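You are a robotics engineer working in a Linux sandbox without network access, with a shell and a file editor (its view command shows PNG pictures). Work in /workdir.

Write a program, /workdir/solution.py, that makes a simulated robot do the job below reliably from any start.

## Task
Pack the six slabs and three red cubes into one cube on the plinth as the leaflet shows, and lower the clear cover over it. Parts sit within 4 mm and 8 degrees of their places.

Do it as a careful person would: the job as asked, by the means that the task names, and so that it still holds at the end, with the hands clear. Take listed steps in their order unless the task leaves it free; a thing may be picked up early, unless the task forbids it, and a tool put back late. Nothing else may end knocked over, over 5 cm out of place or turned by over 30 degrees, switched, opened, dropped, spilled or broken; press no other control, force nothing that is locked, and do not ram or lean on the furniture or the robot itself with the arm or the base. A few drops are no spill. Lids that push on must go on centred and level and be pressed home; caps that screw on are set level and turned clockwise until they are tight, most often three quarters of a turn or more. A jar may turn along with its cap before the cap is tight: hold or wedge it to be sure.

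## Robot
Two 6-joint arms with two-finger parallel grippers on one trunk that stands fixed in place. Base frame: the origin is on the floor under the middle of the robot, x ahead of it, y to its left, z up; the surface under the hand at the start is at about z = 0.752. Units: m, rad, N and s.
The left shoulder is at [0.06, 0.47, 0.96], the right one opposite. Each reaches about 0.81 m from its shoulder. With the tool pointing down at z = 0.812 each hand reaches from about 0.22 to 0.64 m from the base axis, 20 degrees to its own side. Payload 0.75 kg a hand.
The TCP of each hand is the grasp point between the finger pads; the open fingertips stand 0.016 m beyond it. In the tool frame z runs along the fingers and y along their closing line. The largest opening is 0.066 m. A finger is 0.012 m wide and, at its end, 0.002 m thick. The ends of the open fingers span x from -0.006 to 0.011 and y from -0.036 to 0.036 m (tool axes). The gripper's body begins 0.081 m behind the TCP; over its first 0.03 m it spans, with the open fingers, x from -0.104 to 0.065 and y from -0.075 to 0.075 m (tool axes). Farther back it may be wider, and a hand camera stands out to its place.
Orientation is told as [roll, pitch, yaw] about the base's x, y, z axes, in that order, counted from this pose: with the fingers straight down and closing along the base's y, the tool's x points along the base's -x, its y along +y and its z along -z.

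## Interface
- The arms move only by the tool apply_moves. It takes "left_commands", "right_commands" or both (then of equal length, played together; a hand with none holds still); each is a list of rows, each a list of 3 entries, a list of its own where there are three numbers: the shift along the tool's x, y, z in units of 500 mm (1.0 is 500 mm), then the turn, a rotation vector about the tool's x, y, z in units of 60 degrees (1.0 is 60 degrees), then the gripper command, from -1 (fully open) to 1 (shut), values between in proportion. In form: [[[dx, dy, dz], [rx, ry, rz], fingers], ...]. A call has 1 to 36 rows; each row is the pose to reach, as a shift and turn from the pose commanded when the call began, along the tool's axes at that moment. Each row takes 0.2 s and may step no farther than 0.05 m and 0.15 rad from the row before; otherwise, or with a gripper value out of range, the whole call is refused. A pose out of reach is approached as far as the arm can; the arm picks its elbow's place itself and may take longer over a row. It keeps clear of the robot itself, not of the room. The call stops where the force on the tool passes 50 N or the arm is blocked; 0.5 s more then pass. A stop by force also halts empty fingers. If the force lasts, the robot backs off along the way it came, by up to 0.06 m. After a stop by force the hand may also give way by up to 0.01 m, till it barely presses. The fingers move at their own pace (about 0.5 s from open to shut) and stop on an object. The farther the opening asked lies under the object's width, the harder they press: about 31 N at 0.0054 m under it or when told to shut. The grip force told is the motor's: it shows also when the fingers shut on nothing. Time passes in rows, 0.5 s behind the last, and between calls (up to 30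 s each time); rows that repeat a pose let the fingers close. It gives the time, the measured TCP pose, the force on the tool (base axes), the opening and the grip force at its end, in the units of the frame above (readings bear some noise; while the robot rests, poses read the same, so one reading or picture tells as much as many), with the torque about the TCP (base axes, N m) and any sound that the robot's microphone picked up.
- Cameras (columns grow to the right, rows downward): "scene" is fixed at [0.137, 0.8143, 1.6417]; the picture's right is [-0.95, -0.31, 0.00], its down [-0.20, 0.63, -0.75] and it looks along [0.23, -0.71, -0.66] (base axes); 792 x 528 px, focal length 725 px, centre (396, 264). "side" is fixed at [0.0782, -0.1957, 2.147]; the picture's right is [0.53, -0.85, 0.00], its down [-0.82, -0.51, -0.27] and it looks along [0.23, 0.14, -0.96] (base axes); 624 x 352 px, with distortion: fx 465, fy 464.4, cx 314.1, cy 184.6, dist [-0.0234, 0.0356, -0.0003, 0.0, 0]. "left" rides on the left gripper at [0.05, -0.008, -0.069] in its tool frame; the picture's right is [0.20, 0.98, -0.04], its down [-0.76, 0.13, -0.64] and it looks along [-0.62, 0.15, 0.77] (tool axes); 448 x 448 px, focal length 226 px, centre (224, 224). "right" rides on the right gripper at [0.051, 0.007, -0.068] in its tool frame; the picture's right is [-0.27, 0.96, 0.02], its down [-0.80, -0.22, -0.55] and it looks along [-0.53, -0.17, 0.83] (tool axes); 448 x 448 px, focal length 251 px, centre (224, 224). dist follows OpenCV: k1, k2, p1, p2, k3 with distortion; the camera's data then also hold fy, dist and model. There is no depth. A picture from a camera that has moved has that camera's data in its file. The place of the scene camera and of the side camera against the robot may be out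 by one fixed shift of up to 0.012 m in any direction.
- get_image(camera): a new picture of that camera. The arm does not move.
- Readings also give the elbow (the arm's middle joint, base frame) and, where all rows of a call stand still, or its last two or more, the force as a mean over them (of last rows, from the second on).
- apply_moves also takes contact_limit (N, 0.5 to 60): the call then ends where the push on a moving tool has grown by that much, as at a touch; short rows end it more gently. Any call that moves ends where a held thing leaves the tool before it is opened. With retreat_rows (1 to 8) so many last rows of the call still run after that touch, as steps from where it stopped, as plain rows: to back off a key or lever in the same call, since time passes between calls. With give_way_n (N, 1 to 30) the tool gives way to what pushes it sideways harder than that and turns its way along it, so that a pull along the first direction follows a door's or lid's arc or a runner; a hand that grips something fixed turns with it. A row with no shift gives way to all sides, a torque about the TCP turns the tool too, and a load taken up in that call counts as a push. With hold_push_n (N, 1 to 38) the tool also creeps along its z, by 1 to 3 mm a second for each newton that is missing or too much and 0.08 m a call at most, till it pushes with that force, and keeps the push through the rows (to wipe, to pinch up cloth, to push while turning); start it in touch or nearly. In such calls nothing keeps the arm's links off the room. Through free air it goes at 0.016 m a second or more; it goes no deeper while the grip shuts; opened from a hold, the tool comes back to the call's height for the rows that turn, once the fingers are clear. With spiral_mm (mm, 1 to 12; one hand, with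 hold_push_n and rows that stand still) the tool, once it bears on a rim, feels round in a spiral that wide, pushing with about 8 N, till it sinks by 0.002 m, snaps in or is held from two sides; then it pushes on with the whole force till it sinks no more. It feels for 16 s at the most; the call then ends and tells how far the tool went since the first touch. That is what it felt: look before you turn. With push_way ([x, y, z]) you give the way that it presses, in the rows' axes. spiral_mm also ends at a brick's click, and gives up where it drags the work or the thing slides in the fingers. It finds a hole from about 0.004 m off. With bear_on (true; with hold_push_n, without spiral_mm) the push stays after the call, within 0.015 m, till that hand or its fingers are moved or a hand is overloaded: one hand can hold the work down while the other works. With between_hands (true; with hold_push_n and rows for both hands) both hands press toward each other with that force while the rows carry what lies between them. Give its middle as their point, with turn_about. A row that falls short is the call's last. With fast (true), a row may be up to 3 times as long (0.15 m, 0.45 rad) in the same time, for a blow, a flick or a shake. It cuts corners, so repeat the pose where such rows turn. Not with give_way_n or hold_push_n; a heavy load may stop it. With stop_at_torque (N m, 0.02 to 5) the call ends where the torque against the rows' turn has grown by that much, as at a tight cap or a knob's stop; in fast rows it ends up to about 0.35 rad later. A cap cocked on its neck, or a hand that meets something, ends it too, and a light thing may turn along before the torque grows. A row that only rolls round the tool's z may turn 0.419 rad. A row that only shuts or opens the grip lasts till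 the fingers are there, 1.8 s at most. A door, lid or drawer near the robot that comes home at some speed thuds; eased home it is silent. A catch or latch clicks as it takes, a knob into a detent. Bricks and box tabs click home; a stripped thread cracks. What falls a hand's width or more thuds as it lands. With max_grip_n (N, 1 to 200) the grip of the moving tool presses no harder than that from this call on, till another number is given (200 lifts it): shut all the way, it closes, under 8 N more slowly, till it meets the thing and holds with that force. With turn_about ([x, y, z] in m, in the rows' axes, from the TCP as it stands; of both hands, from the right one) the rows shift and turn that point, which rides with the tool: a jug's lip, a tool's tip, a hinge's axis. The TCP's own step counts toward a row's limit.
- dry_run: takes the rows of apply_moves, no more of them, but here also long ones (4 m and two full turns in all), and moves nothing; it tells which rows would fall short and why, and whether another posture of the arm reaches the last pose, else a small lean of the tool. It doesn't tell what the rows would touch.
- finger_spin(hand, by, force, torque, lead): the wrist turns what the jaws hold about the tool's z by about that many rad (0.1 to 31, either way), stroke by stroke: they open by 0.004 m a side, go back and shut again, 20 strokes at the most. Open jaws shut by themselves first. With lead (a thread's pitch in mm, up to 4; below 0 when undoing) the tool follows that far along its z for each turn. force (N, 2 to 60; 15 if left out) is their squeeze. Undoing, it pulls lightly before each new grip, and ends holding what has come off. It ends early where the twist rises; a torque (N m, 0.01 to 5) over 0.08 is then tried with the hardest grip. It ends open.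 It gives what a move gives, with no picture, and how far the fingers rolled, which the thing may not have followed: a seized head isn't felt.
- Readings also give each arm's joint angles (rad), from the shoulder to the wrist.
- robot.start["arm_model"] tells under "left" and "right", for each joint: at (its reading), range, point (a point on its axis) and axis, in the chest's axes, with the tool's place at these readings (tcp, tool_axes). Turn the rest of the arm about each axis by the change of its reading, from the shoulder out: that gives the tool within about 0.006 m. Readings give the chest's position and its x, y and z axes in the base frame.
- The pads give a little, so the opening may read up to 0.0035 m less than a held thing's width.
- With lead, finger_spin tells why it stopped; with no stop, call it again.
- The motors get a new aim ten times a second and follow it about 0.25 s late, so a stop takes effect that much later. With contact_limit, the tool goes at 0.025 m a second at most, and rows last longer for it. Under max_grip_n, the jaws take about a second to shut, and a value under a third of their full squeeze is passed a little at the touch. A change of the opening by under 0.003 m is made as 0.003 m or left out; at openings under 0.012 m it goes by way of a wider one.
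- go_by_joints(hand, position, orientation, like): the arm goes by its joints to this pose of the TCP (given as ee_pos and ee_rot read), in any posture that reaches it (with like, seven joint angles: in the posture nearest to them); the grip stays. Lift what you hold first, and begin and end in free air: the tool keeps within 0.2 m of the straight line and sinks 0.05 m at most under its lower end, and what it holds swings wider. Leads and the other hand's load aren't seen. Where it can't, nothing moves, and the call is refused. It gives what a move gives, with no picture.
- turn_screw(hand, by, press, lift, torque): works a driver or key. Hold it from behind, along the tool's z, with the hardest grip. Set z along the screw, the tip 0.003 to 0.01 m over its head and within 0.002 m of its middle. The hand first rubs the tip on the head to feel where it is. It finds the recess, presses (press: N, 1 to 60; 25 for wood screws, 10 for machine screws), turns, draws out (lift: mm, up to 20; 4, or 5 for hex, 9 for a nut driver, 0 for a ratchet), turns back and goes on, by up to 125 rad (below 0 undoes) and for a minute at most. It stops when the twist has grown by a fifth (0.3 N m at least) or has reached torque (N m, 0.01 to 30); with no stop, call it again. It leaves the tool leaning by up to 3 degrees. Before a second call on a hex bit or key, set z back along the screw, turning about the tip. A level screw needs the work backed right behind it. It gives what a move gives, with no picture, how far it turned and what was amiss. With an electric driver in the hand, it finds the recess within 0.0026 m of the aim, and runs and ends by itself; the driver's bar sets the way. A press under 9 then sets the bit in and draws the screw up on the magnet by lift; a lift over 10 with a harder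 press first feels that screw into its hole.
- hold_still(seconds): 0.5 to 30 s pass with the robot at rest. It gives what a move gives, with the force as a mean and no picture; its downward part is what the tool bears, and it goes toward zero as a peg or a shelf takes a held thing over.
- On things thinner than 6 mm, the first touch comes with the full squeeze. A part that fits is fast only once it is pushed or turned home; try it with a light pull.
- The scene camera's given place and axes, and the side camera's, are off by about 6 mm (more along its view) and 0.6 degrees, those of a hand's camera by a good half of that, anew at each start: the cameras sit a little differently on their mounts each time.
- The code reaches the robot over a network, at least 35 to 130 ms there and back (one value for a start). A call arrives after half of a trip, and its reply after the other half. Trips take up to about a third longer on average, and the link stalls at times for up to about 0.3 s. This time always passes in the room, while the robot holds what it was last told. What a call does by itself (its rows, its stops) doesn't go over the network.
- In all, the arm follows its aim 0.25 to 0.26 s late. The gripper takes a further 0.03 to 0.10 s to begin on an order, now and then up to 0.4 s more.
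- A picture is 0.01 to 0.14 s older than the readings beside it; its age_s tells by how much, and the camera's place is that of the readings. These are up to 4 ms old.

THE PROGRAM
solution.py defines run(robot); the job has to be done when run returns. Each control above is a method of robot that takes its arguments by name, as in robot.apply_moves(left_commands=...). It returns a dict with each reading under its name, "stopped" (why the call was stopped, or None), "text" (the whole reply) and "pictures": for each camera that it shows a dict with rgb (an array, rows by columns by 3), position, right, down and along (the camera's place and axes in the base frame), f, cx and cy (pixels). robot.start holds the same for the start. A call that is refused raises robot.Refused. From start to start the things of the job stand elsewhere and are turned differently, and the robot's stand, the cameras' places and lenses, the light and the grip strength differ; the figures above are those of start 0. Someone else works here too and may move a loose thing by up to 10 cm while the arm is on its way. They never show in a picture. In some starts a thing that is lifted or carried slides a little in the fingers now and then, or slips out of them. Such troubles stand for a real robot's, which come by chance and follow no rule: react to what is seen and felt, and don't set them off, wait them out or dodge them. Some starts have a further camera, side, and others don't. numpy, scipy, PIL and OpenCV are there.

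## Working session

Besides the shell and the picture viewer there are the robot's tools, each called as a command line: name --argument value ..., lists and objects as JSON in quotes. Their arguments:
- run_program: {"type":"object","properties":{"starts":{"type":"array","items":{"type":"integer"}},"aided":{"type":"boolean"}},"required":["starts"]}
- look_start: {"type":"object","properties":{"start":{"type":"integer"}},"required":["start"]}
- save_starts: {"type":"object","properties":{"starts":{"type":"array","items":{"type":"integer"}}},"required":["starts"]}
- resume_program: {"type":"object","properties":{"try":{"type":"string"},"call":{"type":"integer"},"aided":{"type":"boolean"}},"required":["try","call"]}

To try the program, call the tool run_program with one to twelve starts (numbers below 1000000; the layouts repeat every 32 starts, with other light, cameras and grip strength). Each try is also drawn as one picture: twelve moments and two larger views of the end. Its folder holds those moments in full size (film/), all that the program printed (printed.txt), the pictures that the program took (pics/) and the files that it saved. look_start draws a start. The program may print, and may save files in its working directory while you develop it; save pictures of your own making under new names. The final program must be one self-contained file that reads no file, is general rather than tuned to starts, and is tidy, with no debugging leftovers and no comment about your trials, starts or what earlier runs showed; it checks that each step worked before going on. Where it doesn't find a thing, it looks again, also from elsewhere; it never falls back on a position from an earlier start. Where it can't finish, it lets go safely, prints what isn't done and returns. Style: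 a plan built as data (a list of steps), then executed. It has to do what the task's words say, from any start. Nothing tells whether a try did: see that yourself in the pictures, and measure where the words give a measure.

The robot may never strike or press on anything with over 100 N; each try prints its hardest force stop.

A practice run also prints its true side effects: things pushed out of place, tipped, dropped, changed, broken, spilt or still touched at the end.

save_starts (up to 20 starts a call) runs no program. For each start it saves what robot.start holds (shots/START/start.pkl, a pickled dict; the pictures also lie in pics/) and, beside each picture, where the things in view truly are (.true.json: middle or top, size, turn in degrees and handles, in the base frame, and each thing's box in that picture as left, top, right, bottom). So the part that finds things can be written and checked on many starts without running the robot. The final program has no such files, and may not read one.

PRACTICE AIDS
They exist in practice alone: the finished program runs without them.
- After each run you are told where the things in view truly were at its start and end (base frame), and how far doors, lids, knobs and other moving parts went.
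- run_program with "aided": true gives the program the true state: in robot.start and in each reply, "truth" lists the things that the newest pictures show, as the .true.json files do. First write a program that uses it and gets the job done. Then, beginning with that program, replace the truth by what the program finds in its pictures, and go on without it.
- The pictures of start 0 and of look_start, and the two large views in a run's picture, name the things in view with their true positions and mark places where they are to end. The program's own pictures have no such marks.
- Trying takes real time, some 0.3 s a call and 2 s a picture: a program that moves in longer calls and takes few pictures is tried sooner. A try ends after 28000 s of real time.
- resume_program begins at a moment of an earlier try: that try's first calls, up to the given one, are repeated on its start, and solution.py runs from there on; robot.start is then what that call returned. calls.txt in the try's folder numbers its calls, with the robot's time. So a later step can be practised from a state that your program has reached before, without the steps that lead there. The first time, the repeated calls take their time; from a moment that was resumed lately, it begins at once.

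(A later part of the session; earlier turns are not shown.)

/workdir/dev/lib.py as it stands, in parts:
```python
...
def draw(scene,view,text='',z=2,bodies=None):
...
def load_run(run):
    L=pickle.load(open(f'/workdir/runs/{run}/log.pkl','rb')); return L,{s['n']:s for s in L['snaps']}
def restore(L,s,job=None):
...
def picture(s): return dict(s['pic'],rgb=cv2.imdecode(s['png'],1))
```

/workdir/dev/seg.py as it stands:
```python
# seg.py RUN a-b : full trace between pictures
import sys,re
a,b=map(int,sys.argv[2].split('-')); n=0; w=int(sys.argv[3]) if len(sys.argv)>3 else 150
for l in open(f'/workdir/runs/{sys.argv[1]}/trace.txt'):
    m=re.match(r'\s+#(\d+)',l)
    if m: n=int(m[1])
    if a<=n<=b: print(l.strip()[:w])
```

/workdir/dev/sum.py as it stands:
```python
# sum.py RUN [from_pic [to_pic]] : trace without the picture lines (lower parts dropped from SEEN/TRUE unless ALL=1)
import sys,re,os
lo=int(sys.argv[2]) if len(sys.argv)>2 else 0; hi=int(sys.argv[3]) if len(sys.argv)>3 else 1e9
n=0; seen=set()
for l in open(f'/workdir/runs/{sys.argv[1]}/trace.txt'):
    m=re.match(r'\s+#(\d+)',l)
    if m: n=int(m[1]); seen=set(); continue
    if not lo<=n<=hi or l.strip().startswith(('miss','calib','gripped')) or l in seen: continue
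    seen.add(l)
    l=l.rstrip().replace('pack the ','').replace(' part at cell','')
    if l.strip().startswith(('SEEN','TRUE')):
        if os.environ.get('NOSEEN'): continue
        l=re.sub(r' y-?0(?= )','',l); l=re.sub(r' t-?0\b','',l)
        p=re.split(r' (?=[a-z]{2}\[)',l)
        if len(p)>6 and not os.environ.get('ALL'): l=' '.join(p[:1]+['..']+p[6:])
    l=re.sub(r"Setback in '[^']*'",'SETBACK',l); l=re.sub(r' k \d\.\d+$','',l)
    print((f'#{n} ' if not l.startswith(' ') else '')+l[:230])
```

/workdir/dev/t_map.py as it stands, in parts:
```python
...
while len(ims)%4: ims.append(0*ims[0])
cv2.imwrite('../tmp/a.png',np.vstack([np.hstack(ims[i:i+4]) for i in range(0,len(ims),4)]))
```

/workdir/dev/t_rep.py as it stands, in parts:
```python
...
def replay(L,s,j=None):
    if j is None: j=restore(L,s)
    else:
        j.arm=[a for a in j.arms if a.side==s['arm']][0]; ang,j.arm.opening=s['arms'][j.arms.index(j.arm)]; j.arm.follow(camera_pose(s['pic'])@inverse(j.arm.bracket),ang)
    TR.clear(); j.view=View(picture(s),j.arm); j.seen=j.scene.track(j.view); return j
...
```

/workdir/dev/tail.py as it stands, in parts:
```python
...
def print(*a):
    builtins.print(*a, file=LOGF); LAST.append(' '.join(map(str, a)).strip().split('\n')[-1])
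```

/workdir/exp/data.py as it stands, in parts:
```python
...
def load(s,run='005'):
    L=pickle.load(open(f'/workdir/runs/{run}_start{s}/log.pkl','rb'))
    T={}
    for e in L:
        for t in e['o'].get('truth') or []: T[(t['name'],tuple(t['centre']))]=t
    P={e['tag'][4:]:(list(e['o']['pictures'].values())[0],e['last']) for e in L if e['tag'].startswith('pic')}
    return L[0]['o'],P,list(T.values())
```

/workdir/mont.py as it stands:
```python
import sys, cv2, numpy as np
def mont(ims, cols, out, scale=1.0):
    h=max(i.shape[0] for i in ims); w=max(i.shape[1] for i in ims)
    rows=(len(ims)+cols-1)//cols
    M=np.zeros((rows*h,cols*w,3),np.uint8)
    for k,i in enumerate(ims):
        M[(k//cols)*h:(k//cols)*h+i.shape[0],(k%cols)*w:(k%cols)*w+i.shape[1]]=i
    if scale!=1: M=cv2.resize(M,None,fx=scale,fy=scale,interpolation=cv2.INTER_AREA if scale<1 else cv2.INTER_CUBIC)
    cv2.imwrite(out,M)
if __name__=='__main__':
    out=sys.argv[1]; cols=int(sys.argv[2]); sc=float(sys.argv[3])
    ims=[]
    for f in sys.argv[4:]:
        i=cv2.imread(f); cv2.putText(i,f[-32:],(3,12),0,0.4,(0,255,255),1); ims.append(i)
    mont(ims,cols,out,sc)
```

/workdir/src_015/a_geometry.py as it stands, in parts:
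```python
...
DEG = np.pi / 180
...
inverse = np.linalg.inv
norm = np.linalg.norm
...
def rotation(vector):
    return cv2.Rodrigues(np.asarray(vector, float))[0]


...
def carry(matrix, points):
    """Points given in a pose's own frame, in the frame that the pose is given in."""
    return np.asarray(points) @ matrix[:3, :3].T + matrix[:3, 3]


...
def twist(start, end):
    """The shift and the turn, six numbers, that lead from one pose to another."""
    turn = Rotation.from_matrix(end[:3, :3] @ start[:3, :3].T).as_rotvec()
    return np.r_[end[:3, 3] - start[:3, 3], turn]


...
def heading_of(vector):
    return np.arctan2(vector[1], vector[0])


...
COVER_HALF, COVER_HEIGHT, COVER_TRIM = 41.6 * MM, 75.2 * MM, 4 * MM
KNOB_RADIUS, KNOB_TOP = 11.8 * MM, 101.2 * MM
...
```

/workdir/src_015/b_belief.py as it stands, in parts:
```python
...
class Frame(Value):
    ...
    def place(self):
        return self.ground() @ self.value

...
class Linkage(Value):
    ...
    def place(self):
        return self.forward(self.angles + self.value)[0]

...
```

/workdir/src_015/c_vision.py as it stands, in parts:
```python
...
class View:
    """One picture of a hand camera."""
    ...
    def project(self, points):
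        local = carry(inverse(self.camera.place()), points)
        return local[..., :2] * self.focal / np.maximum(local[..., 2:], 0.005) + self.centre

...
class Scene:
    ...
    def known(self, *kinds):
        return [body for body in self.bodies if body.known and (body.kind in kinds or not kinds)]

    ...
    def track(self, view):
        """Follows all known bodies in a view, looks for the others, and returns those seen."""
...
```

```bash
cd /workdir && for r in runs/01[2-5]_start*; do awk -v r=$(basename $r) '/^STEP/{s=$0} /stopped/{print r, substr(s,1,40), substr($0,1,110)}' $r/trace.txt; done | cut -c1-170 | sort | uniq -c | head -40
```

```text
      1 013_start11 STEP push the plinth back to where it st    stopped stopped in row 9 (left hand): the held thing left the tool; the commanded pose is now the measured 
      1 013_start11 STEP push the plinth back to where it st Setback in 'push the plinth back to where it stood': the left arm was stopped: stopped in row 9 (left hand): t
      1 013_start3 STEP draw the plinth into reach call 136    stopped stopped in row 1 (right hand): the force on the tool passed its limit at 53 N (the readings are fro
      1 013_start3 STEP draw the plinth into reach call 136 Setback in 'draw the plinth into reach': the right arm was stopped: stopped in row 1 (right hand): the force o
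      1 013_start3 STEP draw the plinth into reach call 164    stopped stopped in row 7 (right hand): the arm was blocked; the commanded pose is now the measured one
      1 013_start3 STEP draw the plinth into reach call 164 Setback in 'draw the plinth into reach': the right arm was stopped: stopped in row 7 (right hand): the arm was
      1 013_start3 STEP push the plinth back to where it st    stopped stopped in row 6 (left hand): the held thing left the tool; the commanded pose is now the measured 
      1 013_start3 STEP push the plinth back to where it st Setback in 'push the plinth back to where it stood': the left arm was stopped: stopped in row 6 (left hand): t
      1 013_start4 STEP push the plinth back to where it st    stopped stopped in row 3 (right hand): the held thing left the tool; the commanded pose is now the measured
      1 013_start4 STEP push the plinth back to where it st    stopped stopped in row 5 (right hand): the held thing left the tool; the commanded pose is now the measured
      1 013_start4 STEP push the plinth back to where it st Setback in 'push the plinth back to where it stood': the right arm was stopped: stopped in row 5 (right hand):
      1 014_start32 STEP lower the cover over the cube call     stopped stopped in row 5 (right hand): the held thing left the tool; the commanded pose is now the measured
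      1 014_start32 STEP lower the cover over the cube call     stopped stopped in row 6 (right hand): the held thing left the tool; the commanded pose is now the measured
      1 014_start32 STEP lower the cover over the cube call     stopped stopped in row 7 (right hand): the held thing left the tool; the commanded pose is now the measured
      1 014_start32 STEP lower the cover over the cube call  Setback in 'lower the cover over the cube': stopped in row 5 (right hand): the held thing left the tool; the c
      1 014_start32 STEP lower the cover over the cube call  Setback in 'lower the cover over the cube': stopped in row 6 (right hand): the held thing left the tool; the c
      1 014_start32 STEP lower the cover over the cube call  Setback in 'lower the cover over the cube': stopped in row 7 (right hand): the held thing left the tool; the c
      1 014_start41 STEP push the plinth back to where it st    stopped stopped in row 3 (left hand): the held thing left the tool; the commanded pose is now the measured 
      1 014_start43 STEP push the plinth back to where it st    stopped stopped in row 3 (right hand): the held thing left the tool; the commanded pose is now the measured
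      1 014_start44 STEP lower the cover over the cube call     stopped stopped in row 6 (right hand): the held thing left the tool; the commanded pose is now the measured
      1 014_start44 STEP lower the cover over the cube call  Setback in 'lower the cover over the cube': stopped in row 6 (right hand): the held thing left the tool; the c
      1 014_start45 STEP push the plinth back to where it st    stopped stopped in row 3 (left hand): the held thing left the tool; the commanded pose is now the measured 
      1 015_start36 STEP push the plinth back to where it st    stopped stopped in row 3 (right hand): the held thing left the tool; the commanded pose is now the measured
      1 015_start36 STEP push the plinth back to where it st    stopped stopped in row 4 (right hand): the held thing left the tool; the commanded pose is now the measured
      1 015_start66 STEP push the plinth back to where it st    stopped stopped in row 2 (left hand): the held thing left the tool; the commanded pose is now the measured 
      1 015_start69 STEP push the plinth back to where it st    stopped stopped in row 2 (right hand): the held thing left the tool; the commanded pose is now the measured
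      1 015_start75 STEP push the plinth back to where it st    stopped stopped in row 2 (right hand): the held thing left the tool; the commanded pose is now the measured
      4 015_start77 STEP push the plinth back to where it st    stopped stopped in row 2 (right hand): the held thing left the tool; the commanded pose is now the measured
```

```bash
cd /workdir && python3 dev/seg.py 015_start42 20-33 150; python3 dev/seg.py 015_start42 44-50 150
```

```text
#20 c86 r k13 bl4/9 gr7/9 pl10/9 re4/9 re5/9 bo3/9
#21 c88 r k13 bl10/9 gr10/9 gr6/9 pl10/9 cr2/9 re10/8 re10/9 bo3/9 bo2/9
STEP pack the cream part at cell (1, 0, 0) call 88 k 0.956
grip right cream [377.2 -241.4 766.0] lean 6 10 w [45.5 59.5] cost 0.1
#22 c91 r k13 co8/8 cr4/9 cr10/9 bo3/9
#23 c94 r k13 co7/8 cr3/9 cr10/8 bo2/9
miss [0.7 -0.1 -1.1] [-0.1 -0.4 0.0]
#24 c96 r k13 co6/8 cr3/9 cr9/9 bo1/9
miss [0.2 -0.1 -0.1] [0.2 -0.9 0.0]
gripped [45.5 44.2]
#25 c100 r k13 pl5/9 cr6/8 | AGAIN cream 0.61/0.88>1.00/4
#26 c102 r k13 pl4/8 cr6/5 | AGAIN cream 0.64/0.60>0.96/4
miss [-4.2 -2.3 8.8] [-4.0 4.9 0.5] held [3.8 -0.4 13.1] [16.1 -0.5]
#27 c104 r k13 pl4/8 cr6/9
miss [-0.5 -1.0 2.5] [-3.8 5.0 0.5] held [4.0 -0.4 13.0] [15.6 -0.4]
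#28 c106 r k13 pl5/8 cr6/9
miss [0.1 0.5 -0.9] [-0.2 0.4 -0.2] held [3.9 -0.4 13.0] [15.3 -0.4]
#29 c108 r k13 pl5/8 cr6/9
miss [-0.4 -1.4 -3.8] [-0.6 0.4 0.2] held [4.0 -0.4 13.0] [15.0 -0.4]
#30 c110 r k13 pl5/8 cr6/9
miss [-0.6 -1.6 -3.7] [-0.4 0.3 0.2] held [4.0 -0.4 13.0] [15.0 -0.4]
#31 c112 r k13 pl5/9 cr6/9
miss [-0.6 -1.6 -3.6] [-0.4 0.3 0.2] held [4.0 -0.4 13.0] [14.9 -0.4]
Setback in 'pack the cream part at cell (1, 0, 0)': the part caught on something
STEP pack the cream part at cell (1, 0, 0) call 112 k 0.955
#32 c116 r k13 co1/9 cr10/9 cr6/9 bo3/8
#33 c118 r k13 cr10/9 cr6/9 bo3/6
miss [1.0 -0.9 -1.8] [-0.3 -0.3 -0.3] held [4.0 -0.5 12.7] [15.0 -0.3]
#44 c150 r k13 pl4/8 cr6/9
miss [-0.5 -0.9 2.2] [-3.6 4.2 0.4] held [4.8 -0.5 12.7] [15.2 0.0]
#45 c152 r k13 pl5/8 cr6/9
miss [1.3 -0.6 -1.8] [-0.6 0.4 -0.2] held [4.8 -0.5 12.7] [14.8 0.1]
#46 c154 r k13 pl5/8 cr6/9
miss [-0.6 -1.3 -0.4] [-0.7 0.2 -0.2] held [4.8 -0.5 12.7] [14.7 0.1]
#47 c156 r k13 pl5/8 cr6/9
miss [-1.1 -1.6 -4.2] [-0.6 0.5 0.2] held [4.8 -0.5 12.7] [14.6 0.1]
#48 c158 r k13 pl4/8 cr6/9
miss [-1.5 -2.1 -4.2] [-0.5 0.5 0.3] held [4.8 -0.5 12.7] [14.7 0.1]
#49 c160 r k13 pl5/7 cr6/9
miss [-1.5 -2.0 -4.1] [-0.4 0.4 0.4] held [4.8 -0.5 12.7] [14.6 0.1]
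Setback in 'pack the cream part at cell (1, 0, 0)': the part caught on something
STEP pack the cream part at cell (1, 0, 0) call 160 k 0.954
#50 c164 r k13 co1/9 cr10/9 cr6/4 bo3/7 | co1/9 cr10/9 bo3/7 | AGAIN cream 0.67/0.00>1.00/4
```

```bash
cd /workdir/dev && cat t_held.py; cat > t1.py <<'EOF'
from lib import *
run=sys.argv[1]; L,S=load_run(run); kind=sys.argv[2]
for n in map(int,sys.argv[3:]):
    j=restore(L,S[n+1]); T=S[n]['truth']; pl=[t for t in T if 'plinth' in t['name']]
    print('#',n,'k',j.scene.size.value[0], 'true k', pl and pl[0]['size'][0]/.11)
    for t in T:
        if kind in t['name']:
            rel=((np.array(t['centre'])-pl[0]['centre'])@rotation((heading_of(j.plinth.place()[:3,0])+((pl[0]['yaw']*DEG-heading_of(j.plinth.place()[:3,0])+np.pi/4)%(np.pi/2)-np.pi/4))*Z))*1e3 if pl else 0
            print('   true',np.array(t['centre'])*1e3,'yaw',t['yaw'],'tilt',t['tilt'],'rel',rel,pl and (t['yaw']-pl[0]['yaw']+45)%90-45)
    j=restore(L,S[n]); j.scene.track(View(picture(S[n]),j.arm))
    for b in j.scene.known(kind):
        P=b.place(); Q=inverse(j.plinth.place())@P; print('   bel ',P[:3,3]*1e3,'yaw %.1f'%np.degrees(heading_of(P[:3,0])),'tilt',np.degrees(P[:2,2]),'rel',Q[:3,3]*1e3,'%.1f'%((np.degrees(heading_of(Q[:3,0]))+45)%90-45))
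EOF
OPENBLAS_NUM_THREADS=1 python3 t1.py 015_start42 cream 21 24 28 29 46 47
```

```text
from lib import *
# believed (prior at picture n) vs true pose of the held thing relative to the plinth, per carry
def carries(run):
    L,S=load_run(run); j=None; cur=[]; 
    for n in sorted(S):
        s=S[n]; j=restore(L,s,j)
        if j.held is None or j.held.kind=='plinth':
            if cur: yield cur
            cur=[]; continue
        if not s['truth']: continue
        b=j.held; k=j.scene.size.value[0]
        mid=carry(b.place(),(KNOB_TOP/2-COVER_HEIGHT/2)*k*Z*(b.kind=='cover'))
        c=[t for t in s['truth'] if b.kind in t['name']]; p=[t for t in s['truth'] if 'plinth' in t['name']]
        if not c or not p: continue
        c=min(c,key=lambda t:norm(mid-t['centre'])); p=p[0]
        P=j.plinth.place(); e=(np.array(c['centre'])-p['centre']-mid+P[:3,3])
        if norm(e)>.03: continue
        T=j.arm.tool.place(); fw=unit(T[:3,0]*(X+Y)); eye=carry(inverse(b.place()),j.arm.camera.place()[:3,3])
        cur.append(dict(n=n,kind=b.kind,side=j.arm.side[0],e=np.array([e@fw,e@T[:3,1],e[2]])*1e3,lean=np.degrees(np.arcsin(b.value[0,2])),tt=abs((c['tilt']+45)%90-45),bt=np.degrees(np.arccos(abs(b.place()[2,:3]).max())),eye=eye*1e3,rel=(mid-P[:3,3])@P[:3,:3]*1e3))
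if __name__=='__main__':
  for run in sys.argv[1:]:
    for c in carries(run):
        if c[0]['kind'] not in os.environ.get('K','green blue'): continue
        d=c[1:4]
        if len(d)<2: continue
        print(run[2:],'#%d'%c[0]['n'],c[0]['kind'],c[0]['side'],'lean %.0f'%d[-1]['lean'],'eye',d[-1]['eye'][:2].round(),'err',np.median([r['e'] for r in c[1:]],0).round(1),'true tilt',[r['tt'] for r in c[:7]],'bel',[round(r['bt']) for r in c[:7]])
# 21 k 0.9556156745528591 true k 0.9454545454545454
   true [ 428. -148.  774.] yaw -179.0 tilt 0 rel [ -50.793 -175.798   11.   ] -40.0
   true [ 384. -240.  769.] yaw -152.0 tilt 13 rel [-144.358 -216.365    6.   ] -13.0
   bel  [ 421.983 -148.598  770.327] yaw 1.0 tilt [0.068 0.576] rel [ -50.415 -176.409   12.02 ] -40.1
   bel  [ 377.249 -241.409  766.041] yaw 27.3 tilt [-11.672   1.198] rel [-145.114 -216.991    7.733] -13.7
# 24 k 0.954418572709019 true k 0.9454545454545454
   true [ 428. -148.  774.] yaw -179.0 tilt 0 rel [ -50.793 -175.798   11.   ] -40.0
   true [ 384. -240.  769.] yaw -152.0 tilt 13 rel [-144.358 -216.365    6.   ] -13.0
   bel  [ 421.908 -148.371  770.351] yaw 1.0 tilt [ 0.17  -0.269] rel [ -50.317 -176.169   11.921] -40.1
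   bel  [ 376.753 -241.46   766.031] yaw 27.6 tilt [-12.86    0.722] rel [-145.52  -216.679    7.604] -13.5
# 28 k 0.9546867474813738 true k 0.9454545454545454
   true [ 428. -148.  774.] yaw -179.0 tilt 0 rel [ -50.793 -175.798   11.   ] -40.0
   true [361.  16. 789.] yaw 42.0 tilt 5 rel [ 6.235 -8.07  26.   ] 1.0
   bel  [ 421.639 -148.547  770.233] yaw 0.9 tilt [ 0.191 -0.283] rel [ -50.818 -176.736   11.849] -40.4
   bel  [354.701  16.32  786.412] yaw -138.4 tilt [-0.357 -0.207] rel [ 7.956 -8.785 28.025] 0.2
# 29 k 0.9546475316753854 true k 0.9454545454545454
   true [ 428. -148.  774.] yaw -179.0 tilt 0 rel [ -50.793 -175.798   11.   ] -40.0
   true [362.  18. 784.] yaw 41.0 tilt 5 rel [ 8.302 -7.217 21.   ] 0.0
   bel  [ 421.639 -148.54   770.241] yaw 0.9 tilt [ 0.191 -0.283] rel [ -50.84  -176.706   11.847] -40.4
   bel  [355.257  18.207 781.357] yaw -138.8 tilt [-0.402 -0.559] rel [ 9.614 -7.719 22.961] -0.2
# 46 k 0.9539728801542905 true k 0.9454545454545454
   true [ 428. -148.  774.] yaw -179.0 tilt 0 rel [ -50.793 -175.798   11.   ] -40.0
   true [362.  18. 788.] yaw 42.0 tilt 6 rel [ 8.302 -7.217 25.   ] 1.0
   bel  [ 421.961 -148.551  769.889] yaw 1.1 tilt [ 0.267 -0.088] rel [ -50.55  -176.75    11.486] -40.3
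   bel  [355.41   17.908 785.898] yaw -138.3 tilt [-0.191 -0.681] rel [ 9.647 -7.886 27.452] 0.2
# 47 k 0.9539585219560761 true k 0.9454545454545454
   true [ 428. -148.  774.] yaw -179.0 tilt 0 rel [ -50.793 -175.798   11.   ] -40.0
   true [363.  18. 784.] yaw 41.0 tilt 6 rel [ 9.057 -7.873 21.   ] 0.0
   bel  [ 421.96  -148.546  769.885] yaw 1.1 tilt [ 0.267 -0.088] rel [ -50.777 -176.705   11.485] -40.4
   bel  [356.071  18.233 781.702] yaw -138.8 tilt [-0.458 -0.584] rel [10.173 -8.055 23.26 ] -0.2
```

```bash
cd /workdir && cat dev/show.py; cat dev/t_rep.py; grep calibrate runs/015_start42/trace.txt; python3 dev/seg.py 015_start42 34-44 150;  python3 dev/sum.py 015_start42 | head -40
```

```text
# show.py RUN n1 a-b RUN2 n ... : overlays from runs -> tmp/a.png
import sys,pickle,cv2
sys.path.insert(0,'/workdir'); from mont import mont
ims=[]
for a in sys.argv[1:]:
    if '_' in a:
        S={s['n']:s for s in pickle.load(open(f'/workdir/runs/{a}/log.pkl','rb'))['snaps']}; tag=a.split('start')[1]; continue
    a=a.split('-')
    for n in range(int(a[0]),int(a[-1])+1):
        if n in S and 'jpg' in S[n]:
            im=cv2.imdecode(S[n]['jpg'],1)[:330].copy(); cv2.putText(im,'s'+tag,(3,34),0,.5,(0,255,255),1); ims.append(im)
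mont(ims,min(4,len(ims)),'/workdir/tmp/a.png')
# replay: t_rep.py RUN a-b [chain] : re-track logged pictures with the present code
from lib import *
def notes():
    o=[]
    for k,*a in TR:
        if k=='track': o.append(' '.join('%s%d/%d'%(b.kind[:2],m.share*10,m.found*10) for b,m in zip(a[1],a[2]) if m.share))
        elif k=='again' and (not a[3] or a[2].found>a[3]+.05): o.append('AGAIN %s %.2f/%.2f>%.2f/%d'%(a[1].kind,a[2].share,a[3],a[2].found,a[2].edges))
        elif k=='find' and a[2].found>.85 and a[2].share>.5: o.append('F:%s%d/%d/%d'%(a[1].kind[:3],a[2].share*10,a[2].found*100,a[2].edges))
        elif k=='plausible': o.append('P%.1f,%.2f,%.0f'%(a[1],a[2],a[3]*1e3))
    return ' | '.join(dict.fromkeys(o))
def replay(L,s,j=None):
    if j is None: j=restore(L,s)
    else:
        j.arm=[a for a in j.arms if a.side==s['arm']][0]; ang,j.arm.opening=s['arms'][j.arms.index(j.arm)]; j.arm.follow(camera_pose(s['pic'])@inverse(j.arm.bracket),ang)
    TR.clear(); j.view=View(picture(s),j.arm); j.seen=j.scene.track(j.view); return j
if __name__=='__main__':
    ims=[]; chain='chain' in sys.argv
    for a in sys.argv[1:]:
        if a=='chain': continue
        if '_' in a: L,S=load_run(a); j=None; continue
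        a=a.split('-')
        for n in range(int(a[0]),int(a[-1])+1):
            t=time.time(); j=replay(L,S[n],j if chain else None); ims.append(draw(j.scene,j.view,str(n),1)[:330])
            print(n,'%.1fs k%d'%(time.time()-t,len(j.scene.known())),notes()[:260],*((j.held.value[:3,3]*1e3,j.held.value[:2,2]/DEG) if j.held else ()))
    mont(ims,min(4,len(ims)),'/workdir/tmp/a.png')
  calibrate left [56.4 56.5 59.6 60.4 60.5 60.8 60.9 61.0 70.7 71.1 71.3 80.2 83.0 83.1 84.1 86.0 86.0 86.3 86.6 86.8 86.8 86.9 86.9 88.1 88.6] [4.4 1.8 -5.9 0.8 -1.7 -0.5]
  calibrate right [87.3 87.4 88.5 90.7 90.8 91.2 92.1 93.3 93.3 93.3 93.4 93.6 93.6 93.6 93.6 93.6 93.6 93.6 93.6 93.6 93.6 93.6 93.6 93.7 93.7] [0.8 -2.1 -2.7 2.9 0.3 0.1]
#34 c120 r k13 cr8/9 cr6/9 bo2/6
miss [0.2 -0.7 -4.2] [-0.4 0.3 -0.2] held [3.8 -0.5 12.7] [15.1 -0.3]
#35 c122 r k13 cr8/9 cr6/9 bo2/5
miss [0.0 -0.8 -4.1] [-0.4 0.5 -0.1] held [3.8 -0.5 12.7] [15.2 -0.3]
#36 c124 r k13 cr8/9 cr6/9 bo2/5
miss [-0.2 -0.9 -3.9] [-0.5 0.7 -0.1] held [3.8 -0.5 12.7] [15.3 -0.3]
#37 c132 r k13 pl1/7 co9/8 cr10/9 cr10/9 bo5/9
#38 c134 r k13 bl8/9 bl3/9 gr10/9 gr7/9 pl10/9 co1/9 cr6/9 cr10/9 re8/9 re10/9 bo3/9 bo1/9
grip right cream [281.3 -148.7 760.8] lean 10 10 w [45.4 59.4] cost 0.1
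#39 c137 r k13 co6/9 cr10/9 cr10/9 bo5/9
#40 c140 r k13 co4/9 cr10/9 cr10/9 bo5/9
miss [-0.6 -0.4 -0.8] [-0.4 0.1 0.0]
#41 c142 r k13 co1/9 cr10/9 cr9/9 bo3/7
miss [-1.4 -1.1 -0.5] [-0.5 -0.2 0.0]
gripped [45.4 44.2]
#42 c146 r k13 pl5/8 cr6/8 | AGAIN cream 0.61/0.89>1.00/4
#43 c148 r k13 pl4/8 cr6/6 | AGAIN cream 0.63/0.66>0.97/4
miss [-3.7 -1.8 6.4] [-3.4 4.1 0.4] held [4.5 -0.5 12.9] [15.8 -0.2]
#44 c150 r k13 pl4/8 cr6/9
miss [-0.5 -0.9 2.2] [-3.6 4.2 0.4] held [4.8 -0.5 12.7] [15.2 0.0]
#0 STEP find the things of the job call 0
#12 STEP draw the plinth into reach call 61
  route [436.5 -15.7] [340.5 20.3] [340.5 20.3]
  grip right plinth [436.5 -15.7 757.2] lean 0 0 w [17.8 31.8] cost 0.0
#21 STEP cream (1, 0, 0) call 88
  grip right cream [377.2 -241.4 766.0] lean 6 10 w [45.5 59.5] cost 0.1
#31 SETBACK: the part caught on something
#31 STEP cream (1, 0, 0) call 112
  grip right cream [281.3 -148.7 760.8] lean 10 10 w [45.4 59.4] cost 0.1
#49 SETBACK: the part caught on something
#49 STEP cream (1, 0, 0) call 160
  grip right cream [281.0 -150.3 760.7] lean 10 10 w [45.4 59.4] cost 0.1
  SEEN [345.2 18.4] cr[0.5 0.2 0.4]
  TRUE [352.0 19.0] cr[0.6 0.9 -0.1]
#65 STEP red (0, 0, 0) call 211
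  grip left red [424.0 175.0 769.9] lean 0 -0 w [22.5 36.5] cost 0.5
#77 SETBACK: the part caught on something
#77 STEP red (0, 0, 0) call 240
  SEEN [352.6 24.8] cr[0.4 0.9 0.7]
  TRUE [359.0 25.0] cr[0.1 0.3 -0.1]
  grip left red [341.5 270.5 759.3] lean 0 -0 w [22.5 36.5] cost 0.2
#97 SETBACK: the part caught on something
#97 STEP red (0, 0, 0) call 294
  SEEN [354.9 27.5] cr[0.7 -0.1 0.8]
  TRUE [362.0 27.0] cr[-0.1 0.1 -0.0]
  grip left red [342.4 268.4 759.9] lean 0 -0 w [22.5 36.5] cost 0.2
#106 SETBACK: the red thing is no longer where it was
#106 STEP red (0, 0, 0) call 323
  SEEN [355.1 27.6] cr[0.7 -0.0 0.8]
  TRUE [362.0 27.0] cr[-0.1 0.1 -0.0]
  grip left red [455.6 233.4 769.5] lean 0 -0 w [22.5 36.5] cost 0.2
  SEEN [356.5 26.0] cr[0.7 -0.1 0.7] re[0.2 0.7 5.3] t1
  TRUE [363.0 25.0] cr[1.1 -0.1 -0.1] y-1 re[-0.9 -0.1 -0.1] y-1
#133 STEP red (0, 0, 0) call 394
  grip left red [356.4 -5.7 782.5] lean 10 -10 w [22.5 36.5] cost 0.3
  SEEN [367.5 27.8] cr[0.7 0.6 0.7] re[0.2 -0.1 -0.2]
  TRUE [374.0 27.0] cr[0.8 0.7 -0.0] re[0.1 0.0 -0.0] y-1
#155 STEP red (1, 1, 1) call 449
  grip left red [393.7 226.6 758.6] lean 0 -0 w [22.5 36.5] cost 0.0
  SEEN [367.9 28.0] cr[0.1 -0.3 0.7] t1 re[0.3 -0.3 -0.1] y-1 re[0.8 1.1 -0.3] y1
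```

```bash
cd /workdir/dev && cat > t2.py <<'EOF'
from lib import *
from t_rep import replay
ims=[]
for a in sys.argv[1:]:
    if '_' in a: L,S=load_run(a); continue
    n=int(a); j=replay(L,S[n]); b=j.held or j.plinth; c=j.view.project(b.place()[:3,3]); z=3
    im=draw(j.scene,j.view,'',z); raw=draw(j.scene,j.view,'',z,[]); x,y=np.int32(np.clip(c-(85,85),0,448-170)*z)
    ims.append(np.vstack([cv2.putText(im[y:y+510,x:x+510].copy(),a,(3,16),0,.6,(0,255,255)),raw[y:y+510,x:x+510]]))
cv2.imwrite('../tmp/a.png',np.hstack(ims))
EOF
OPENBLAS_NUM_THREADS=1 python3 t2.py 015_start42 25 28 76
```

```text
(no output)
```

View /workdir/tmp/a.png

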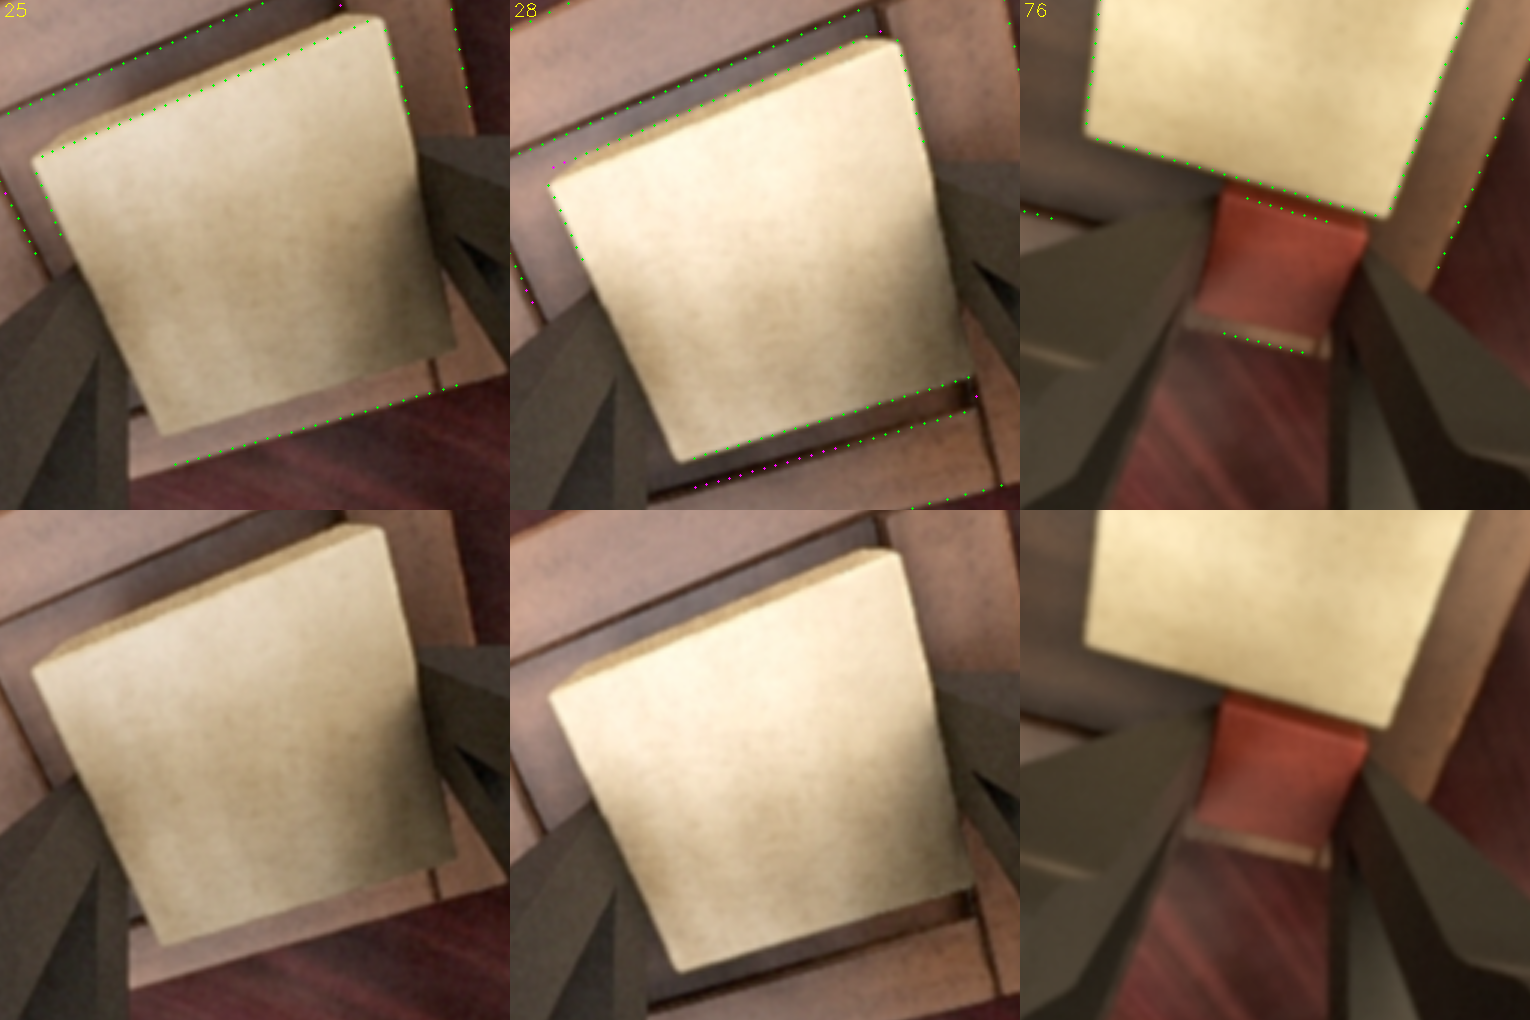

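```bash
cd /workdir && python3 dev/seg.py 015_start42 66-77 150; cd dev; OPENBLAS_NUM_THREADS=1 python3 t1.py 015_start42 red 72 74 76 | grep -v -e 'rel \[ *-\?[0-9]\{3\}' -e ' -\?[0-9]\{3\}\.[0-9]* *-\?[0-9.]* *\] [-0-9.]*$'
```

```text
#66 c215 l k13 bl10/9 gr2/9 gr9/9 re7/9 re10/9 re4/9 bo3/9
#67 c218 l k13 bl10/9 gr4/9 re10/9 bo2/9
miss [1.5 -0.2 0.3] [0.1 0.1 0.3]
#68 c220 l k13 bl10/9 gr6/9 re8/9 bo1/7
miss [0.1 1.1 0.1] [0.1 -0.0 -0.1]
gripped [22.5 21.4]
#69 c224 l k13 pl5/8 cr10/9 cr10/9 re5/7 bo2/9 | AGAIN red 0.53/0.76>0.97/5
#70 c226 l k13 pl5/8 cr10/9 cr10/9 re5/9 bo2/8
miss [-0.2 1.2 0.5] [-0.6 -0.1 0.5] held [3.3 0.0 17.2] [-1.8 0.0]
#71 c228 l k13 pl4/8 cr10/8 cr10/9 re3/9 bo2/7
miss [1.5 -1.0 0.7] [1.2 -1.4 -0.2] held [3.8 -0.1 16.8] [0.2 -0.1]
#72 c230 l k13 pl4/9 cr8/9 cr10/9 re2/8 bo2/6 | AGAIN red 0.27/0.81>0.97/2
miss [3.0 1.5 3.5] [2.2 -2.6 -0.1] held [1.6 -0.1 19.4] [3.6 -0.1]
#73 c232 l k13 pl4/8 cr8/9 cr10/9 re2/9 bo2/6
miss [3.1 1.6 3.4] [2.7 -3.1 -0.1] held [1.6 -0.1 19.1] [4.4 -0.1]
#74 c234 l k13 pl4/8 cr8/9 cr10/9 re2/9 bo2/7
miss [2.5 2.9 2.4] [3.7 -3.6 0.1] held [1.0 -0.1 19.8] [5.3 -0.0]
#75 c236 l k13 pl4/8 cr7/9 cr10/9 re2/8 bo2/6 | AGAIN red 0.28/0.88>0.99/2
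miss [3.9 3.2 -4.1] [3.6 -3.7 1.2] held [1.1 -0.1 17.1] [10.0 0.0]
#76 c238 l k13 pl4/7 cr7/9 cr9/5 re2/7 bo2/6 | pl4/6 cr7/9 re2/1 bo2/6 | pl4/6 cr7/9 bo2/6 | AGAIN red 0.27/0.00>1.00/2 | AGAIN plinth 1.00/0.22>0.99/
miss [4.4 4.5 -4.2] [5.9 -6.3 1.5] held [1.6 -0.1 14.1] [13.7 0.1]
#77 c240 l k13 pl4/6 cr8/8 cr8/5 re2/9 bo2/6 | pl4/6 cr8/8 re2/9 bo2/6 | AGAIN plinth 1.00/0.22>0.98/11
miss [4.2 5.0 -4.2] [6.3 -6.5 1.6] held [1.7 -0.1 13.5] [14.3 0.1]
Setback in 'pack the red part at cell (0, 0, 0)': the part caught on something
STEP pack the red part at cell (0, 0, 0) call 240 k 0.953
# 72 k 0.9531110074402076 true k 0.9454545454545454
   true [348.  -9. 788.] yaw 132.0 tilt 0 rel [-21.388 -18.508  25.   ] 1.0
   bel  [339.952 -11.882 781.294] yaw -138.3 tilt [2.637 2.178] rel [-24.142 -19.056  22.656] 0.1
# 74 k 0.9530429799799545 true k 0.9454545454545454
   true [350. -10. 789.] yaw 132.0 tilt 1 rel [-22.303 -20.287  26.   ] 0.0
   bel  [340.892 -13.181 782.61 ] yaw -138.4 tilt [3.615 3.716] rel [-24.451 -20.35   23.966] -0.1
# 76 k 0.9530568109252648 true k 0.9454545454545454
   true [353.  -8. 783.] yaw 132.0 tilt 5 rel [-23.336 -20.626  20.   ] -1.0
   bel  [344.691 -10.36  782.098] yaw -138.2 tilt [6.417 5.785] rel [-25.106 -20.174  23.439] -1.5
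```

```bash
cd /workdir/dev && cat > t_slip.py <<'EOF'
from lib import *
# per carry: true in-hand position minus the one believed at the grip; believed minus true; tilts
rows=[]
for run in sys.argv[1:]:
    L,S=load_run(run); j=j2=None; first=None
    for n in sorted(S):
        s=S[n]; j=restore(L,s,j); b=j.held
        if b is None or b.kind=='plinth': first=None; continue
        if first is None: first=b.value.copy(); n0=n
        if not s['truth'] or n+1 not in S: continue
        j2=restore(L,S[n+1],j2)
        if j2.held is None: continue
        k=j.scene.size.value[0]; off=(KNOB_TOP/2-COVER_HEIGHT/2)*k*Z*(b.kind=='cover'); T=j.arm.tool.place()
        mid=carry(b.place(),off); c=[t for t in s['truth'] if b.kind in t['name']]; p=[t for t in s['truth'] if 'plinth' in t['name']]
        if not c or not p: continue
        c=min(c,key=lambda t:norm(mid-t['centre'])); true=carry(inverse(T),np.array(c['centre'])-p[0]['centre']+j.plinth.place()[:3,3])
        if norm(true-carry(first,off))>.025: continue
        tilt=lambda V: np.degrees(np.arccos(min(1,abs((T@V)[2,:3]).max())))
        rows.append(dict(run=run,n0=n0,n=n,kind=b.kind,slip=(true-carry(first,off))*1e3,err=(carry(j2.held.value,off)-true)*1e3,tt=abs((c['tilt']+45)%90-45),t0=tilt(first),t1=tilt(j2.held.value),dp=twist(first,j2.held.value)*(1e3,1e3,1e3,57.3,57.3,57.3),down=-T[2,:3],h=(c['centre'][2]-p[0]['centre'][2])*1e3))
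pickle.dump(rows,open('../tmp/slip.pkl','wb'))
EOF
OPENBLAS_NUM_THREADS=1 python3 t_slip.py $(cd ../runs; ls -d 013_start* 014_start* 015_start*); cat > t3.py <<'EOF'
import pickle,numpy as np,itertools
np.set_printoptions(suppress=True,precision=1,linewidth=200)
R=pickle.load(open('../tmp/slip.pkl','rb')); C=[list(g) for _,g in itertools.groupby(R,key=lambda r:(r['run'],r['n0']))]
print(len(C))
for kind in ('cream','red','green','blue','cover'):
    D=[c[1] for c in C if c[0]['kind']==kind and len(c)>2]
    for name,v in (('slip',np.array([r['slip'] for r in D])),('err',np.array([r['err'] for r in D])),('tilt prior/post',np.array([(r['t0']-r['tt'],r['t1']-r['tt']) for r in D]))):
        print(kind,len(D),name,'med',np.median(v,0),'p75',np.percentile(abs(v),75,0),'p90',np.percentile(abs(v),90,0),'max',abs(v).max(0))
for c in C:
    d=c[:3]
    if any(np.linalg.norm(r['slip'])>3.5 or abs(r['t0']-r['tt'])>2.5 or abs(r['t1']-r['tt'])>2.5 for r in d[1:]):
        r=d[-1]; print(r['run'],r['n'],r['kind'],'slip',r['slip'],'down %.1f'%r['down'][0],'err',r['err'],'tilt true %d prior %.0f post %.0f'%(r['tt'],r['t0'],r['t1']))
EOF
python3 t3.py
```

```text
298
cream 49 slip med [-0.  -0.6  1.2] p75 [1.  1.3 1.7] p90 [1.5 1.9 2.1] max [2.1 3.2 5.4]
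cream 49 err med [-0.1 -0.1 -1.3] p75 [1.1 0.6 1.9] p90 [1.4 0.8 2.1] max [2.  1.2 3.3]
cream 49 tilt prior/post med [-0.2 -0.7] p75 [0.7 0.9] p90 [1.1 1.5] max [1.6 6.5]
red 86 slip med [ 0.1 -0.4  0.9] p75 [0.9 1.2 1.5] p90 [1.2 1.8 2. ] max [1.9 3.  5.5]
red 86 err med [-0.2 -0.  -0.8] p75 [0.8 0.7 1.5] p90 [1.  1.  1.9] max [1.6 1.7 2.9]
red 86 tilt prior/post med [ 0.3 -0.6] p75 [0.8 0.7] p90 [1.1 1.3] max [3.4 1.9]
green 55 slip med [ 0.1 -0.5  0.9] p75 [0.9 1.4 1.5] p90 [1.1 2.  1.7] max [1.6 2.8 6.3]
green 55 err med [-0.1  0.1 -0.8] p75 [0.6 0.7 1.4] p90 [0.8 1.2 1.8] max [1.5 1.6 2.7]
green 55 tilt prior/post med [0.1 0. ] p75 [0.6 0.8] p90 [0.9 0.9] max [2.5 1.7]
blue 50 slip med [ 0.2 -0.5  0.8] p75 [1.  1.2 1.5] p90 [1.2 1.7 2.5] max [ 1.7  2.5 10. ]
blue 50 err med [-0.2 -0.2 -1. ] p75 [0.8 0.7 1.8] p90 [1.1 1.  2.1] max [ 6.2  1.7 15.5]
blue 50 tilt prior/post med [ 0.3 -0. ] p75 [0.6 0.7] p90 [0.9 0.8] max [4.2 5.5]
cover 42 slip med [-0.1 -0.3  0.2] p75 [0.9 1.1 0.6] p90 [1.7 1.5 1.2] max [4.1 2.9 1.6]
cover 42 err med [ 0.1 -0.3 -0.2] p75 [0.9 0.7 0.8] p90 [1.3 0.9 1.2] max [3.9 1.3 1.9]
cover 42 tilt prior/post med [0.4 0.3] p75 [0.7 0.7] p90 [0.7 0.9] max [2.7 4.8]
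013_start4 29 cream slip [-0.2  0.5  1.5] down -0.3 err [ 1.4 -0.5 -2.7] tilt true 8 prior 8 post 4
013_start4 151 green slip [-1.7  0.4  3.5] down 0.2 err [ 0.1 -0.  -2.2] tilt true 1 prior 3 post 0
013_start7 114 cream slip [ 0.7 -2.9  1.3] down 0.2 err [-1.  -0.  -1.4] tilt true 1 prior 1 post 0
014_start32 31 cream slip [ 2.3 -0.3  5.1] down 0.2 err [-1.9  0.5 -0.3] tilt true 1 prior 1 post 1
014_start32 135 green slip [-0.8 -1.2  6.4] down -0.1 err [1.2 0.7 0.2] tilt true 0 prior 2 post 0
014_start37 67 red slip [ 2.1 -1.1 -1.6] down 0.2 err [-1.4 -0.3  0.3] tilt true 1 prior 5 post 0
014_start37 138 green slip [ 0.6  3.8 -0.2] down -0.3 err [ 0.4 -2.9 -0.9] tilt true 0 prior 1 post 0
014_start37 162 blue slip [-0.2 -1.6 -0.5] down 0.3 err [ 0.7  0.  17.5] tilt true 1 prior 1 post 20
014_start38 84 blue slip [-0.7 -0.9  7.7] down -0.0 err [ 0.9  0.5 -2.6] tilt true 1 prior 0 post 0
014_start40 122 green slip [ 4.3 -0.1 -1.2] down 0.3 err [-4.7 -0.5  1.4] tilt true 1 prior 1 post 0
014_start40 162 red slip [ 1.7 -3.  -0. ] down -0.2 err [-0.6 -0.3 -0.3] tilt true 1 prior 1 post 1
014_start44 153 cream slip [ 2.1 -1.   4. ] down 0.2 err [-1.5  0.  -1. ] tilt true 1 prior 1 post 0
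014_start44 163 green slip [ 1.1 -3.5  0.6] down -0.3 err [-0.3  1.5 -0.4] tilt true 1 prior 1 post 1
014_start44 262 cover slip [3.1 0.7 0.9] down -0.2 err [-1.1 -0.3  0.7] tilt true 0 prior 0 post 5
014_start45 137 cream slip [  1.5 -18.7   1.6] down 0.0 err [-1.6 17.2 -1.7] tilt true 0 prior 1 post 1
014_start45 159 blue slip [  3.2  -2.6 -12.8] down -0.2 err [-3.6  2.  12.8] tilt true 0 prior 0 post 0
015_start33 183 cover slip [0.4 0.9 0.3] down -0.1 err [ 1.1 -0.8  1.2] tilt true 3 prior 4 post 0
015_start35 93 blue slip [1.2 0.4 6.9] down 0.0 err [-1.   0.2 -1.2] tilt true 1 prior 2 post 2
015_start35 119 green slip [-1.6 -0.1  3.4] down 0.3 err [ 1.  -0.6 -1.2] tilt true 0 prior 3 post 0
015_start35 146 blue slip [ 1.2 -0.9  2.8] down -0.1 err [-0.4  1.6 -0.4] tilt true 1 prior 6 post 1
015_start36 203 cover slip [-4.1 -0.6  0.2] down 0.0 err [ 3.9 -0.2 -0.1] tilt true 0 prior 0 post 0
015_start42 27 cream slip [-1.8 -1.5  0.5] down -0.4 err [ 2.2  0.7 -1.3] tilt true 12 prior 11 post 6
015_start42 44 cream slip [-1.3  1.3  0.9] down -0.4 err [ 2.  -0.4 -2.1] tilt true 12 prior 10 post 6
015_start42 71 red slip [ 0.7 -1.3  4.9] down 0.0 err [-1.  -0.3 -1.4] tilt true 2 prior 3 post 2
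015_start46 42 red slip [ 1.5 -1.   3.9] down 0.0 err [-0.7  0.6 -1.2] tilt true 1 prior 1 post 0
015_start46 79 blue slip [0.4 0.1 4.1] down -0.0 err [-0.  -0.6 -1.3] tilt true 0 prior 1 post 1
015_start46 120 blue slip [-0.7 -0.7  7.8] down -0.0 err [ 0.6  0.2 -0.7] tilt true 1 prior 1 post 1
015_start47 121 green slip [ 0.3 -1.1  1.1] down 0.2 err [-0.1  0.1  0. ] tilt true 0 prior 1 post 3
015_start66 198 cover slip [ 0.1 -0.3  0.4] down 0.0 err [ 0.1 -1.2 -0.1] tilt true 0 prior 3 post 0
015_start71 118 cream slip [ 2.  -2.9  1.4] down 0.2 err [-1.7  0.2 -1.9] tilt true 1 prior 1 post 0
015_start76 97 cream slip [-0.6 -0.   5.6] down -0.3 err [ 0.6  0.1 -2.4] tilt true 5 prior 6 post 0
015_start77 168 blue slip [  3.5  -0.5 -13.8] down -0.2 err [-4.   0.8 14.2] tilt true 1 prior 1 post 0
```

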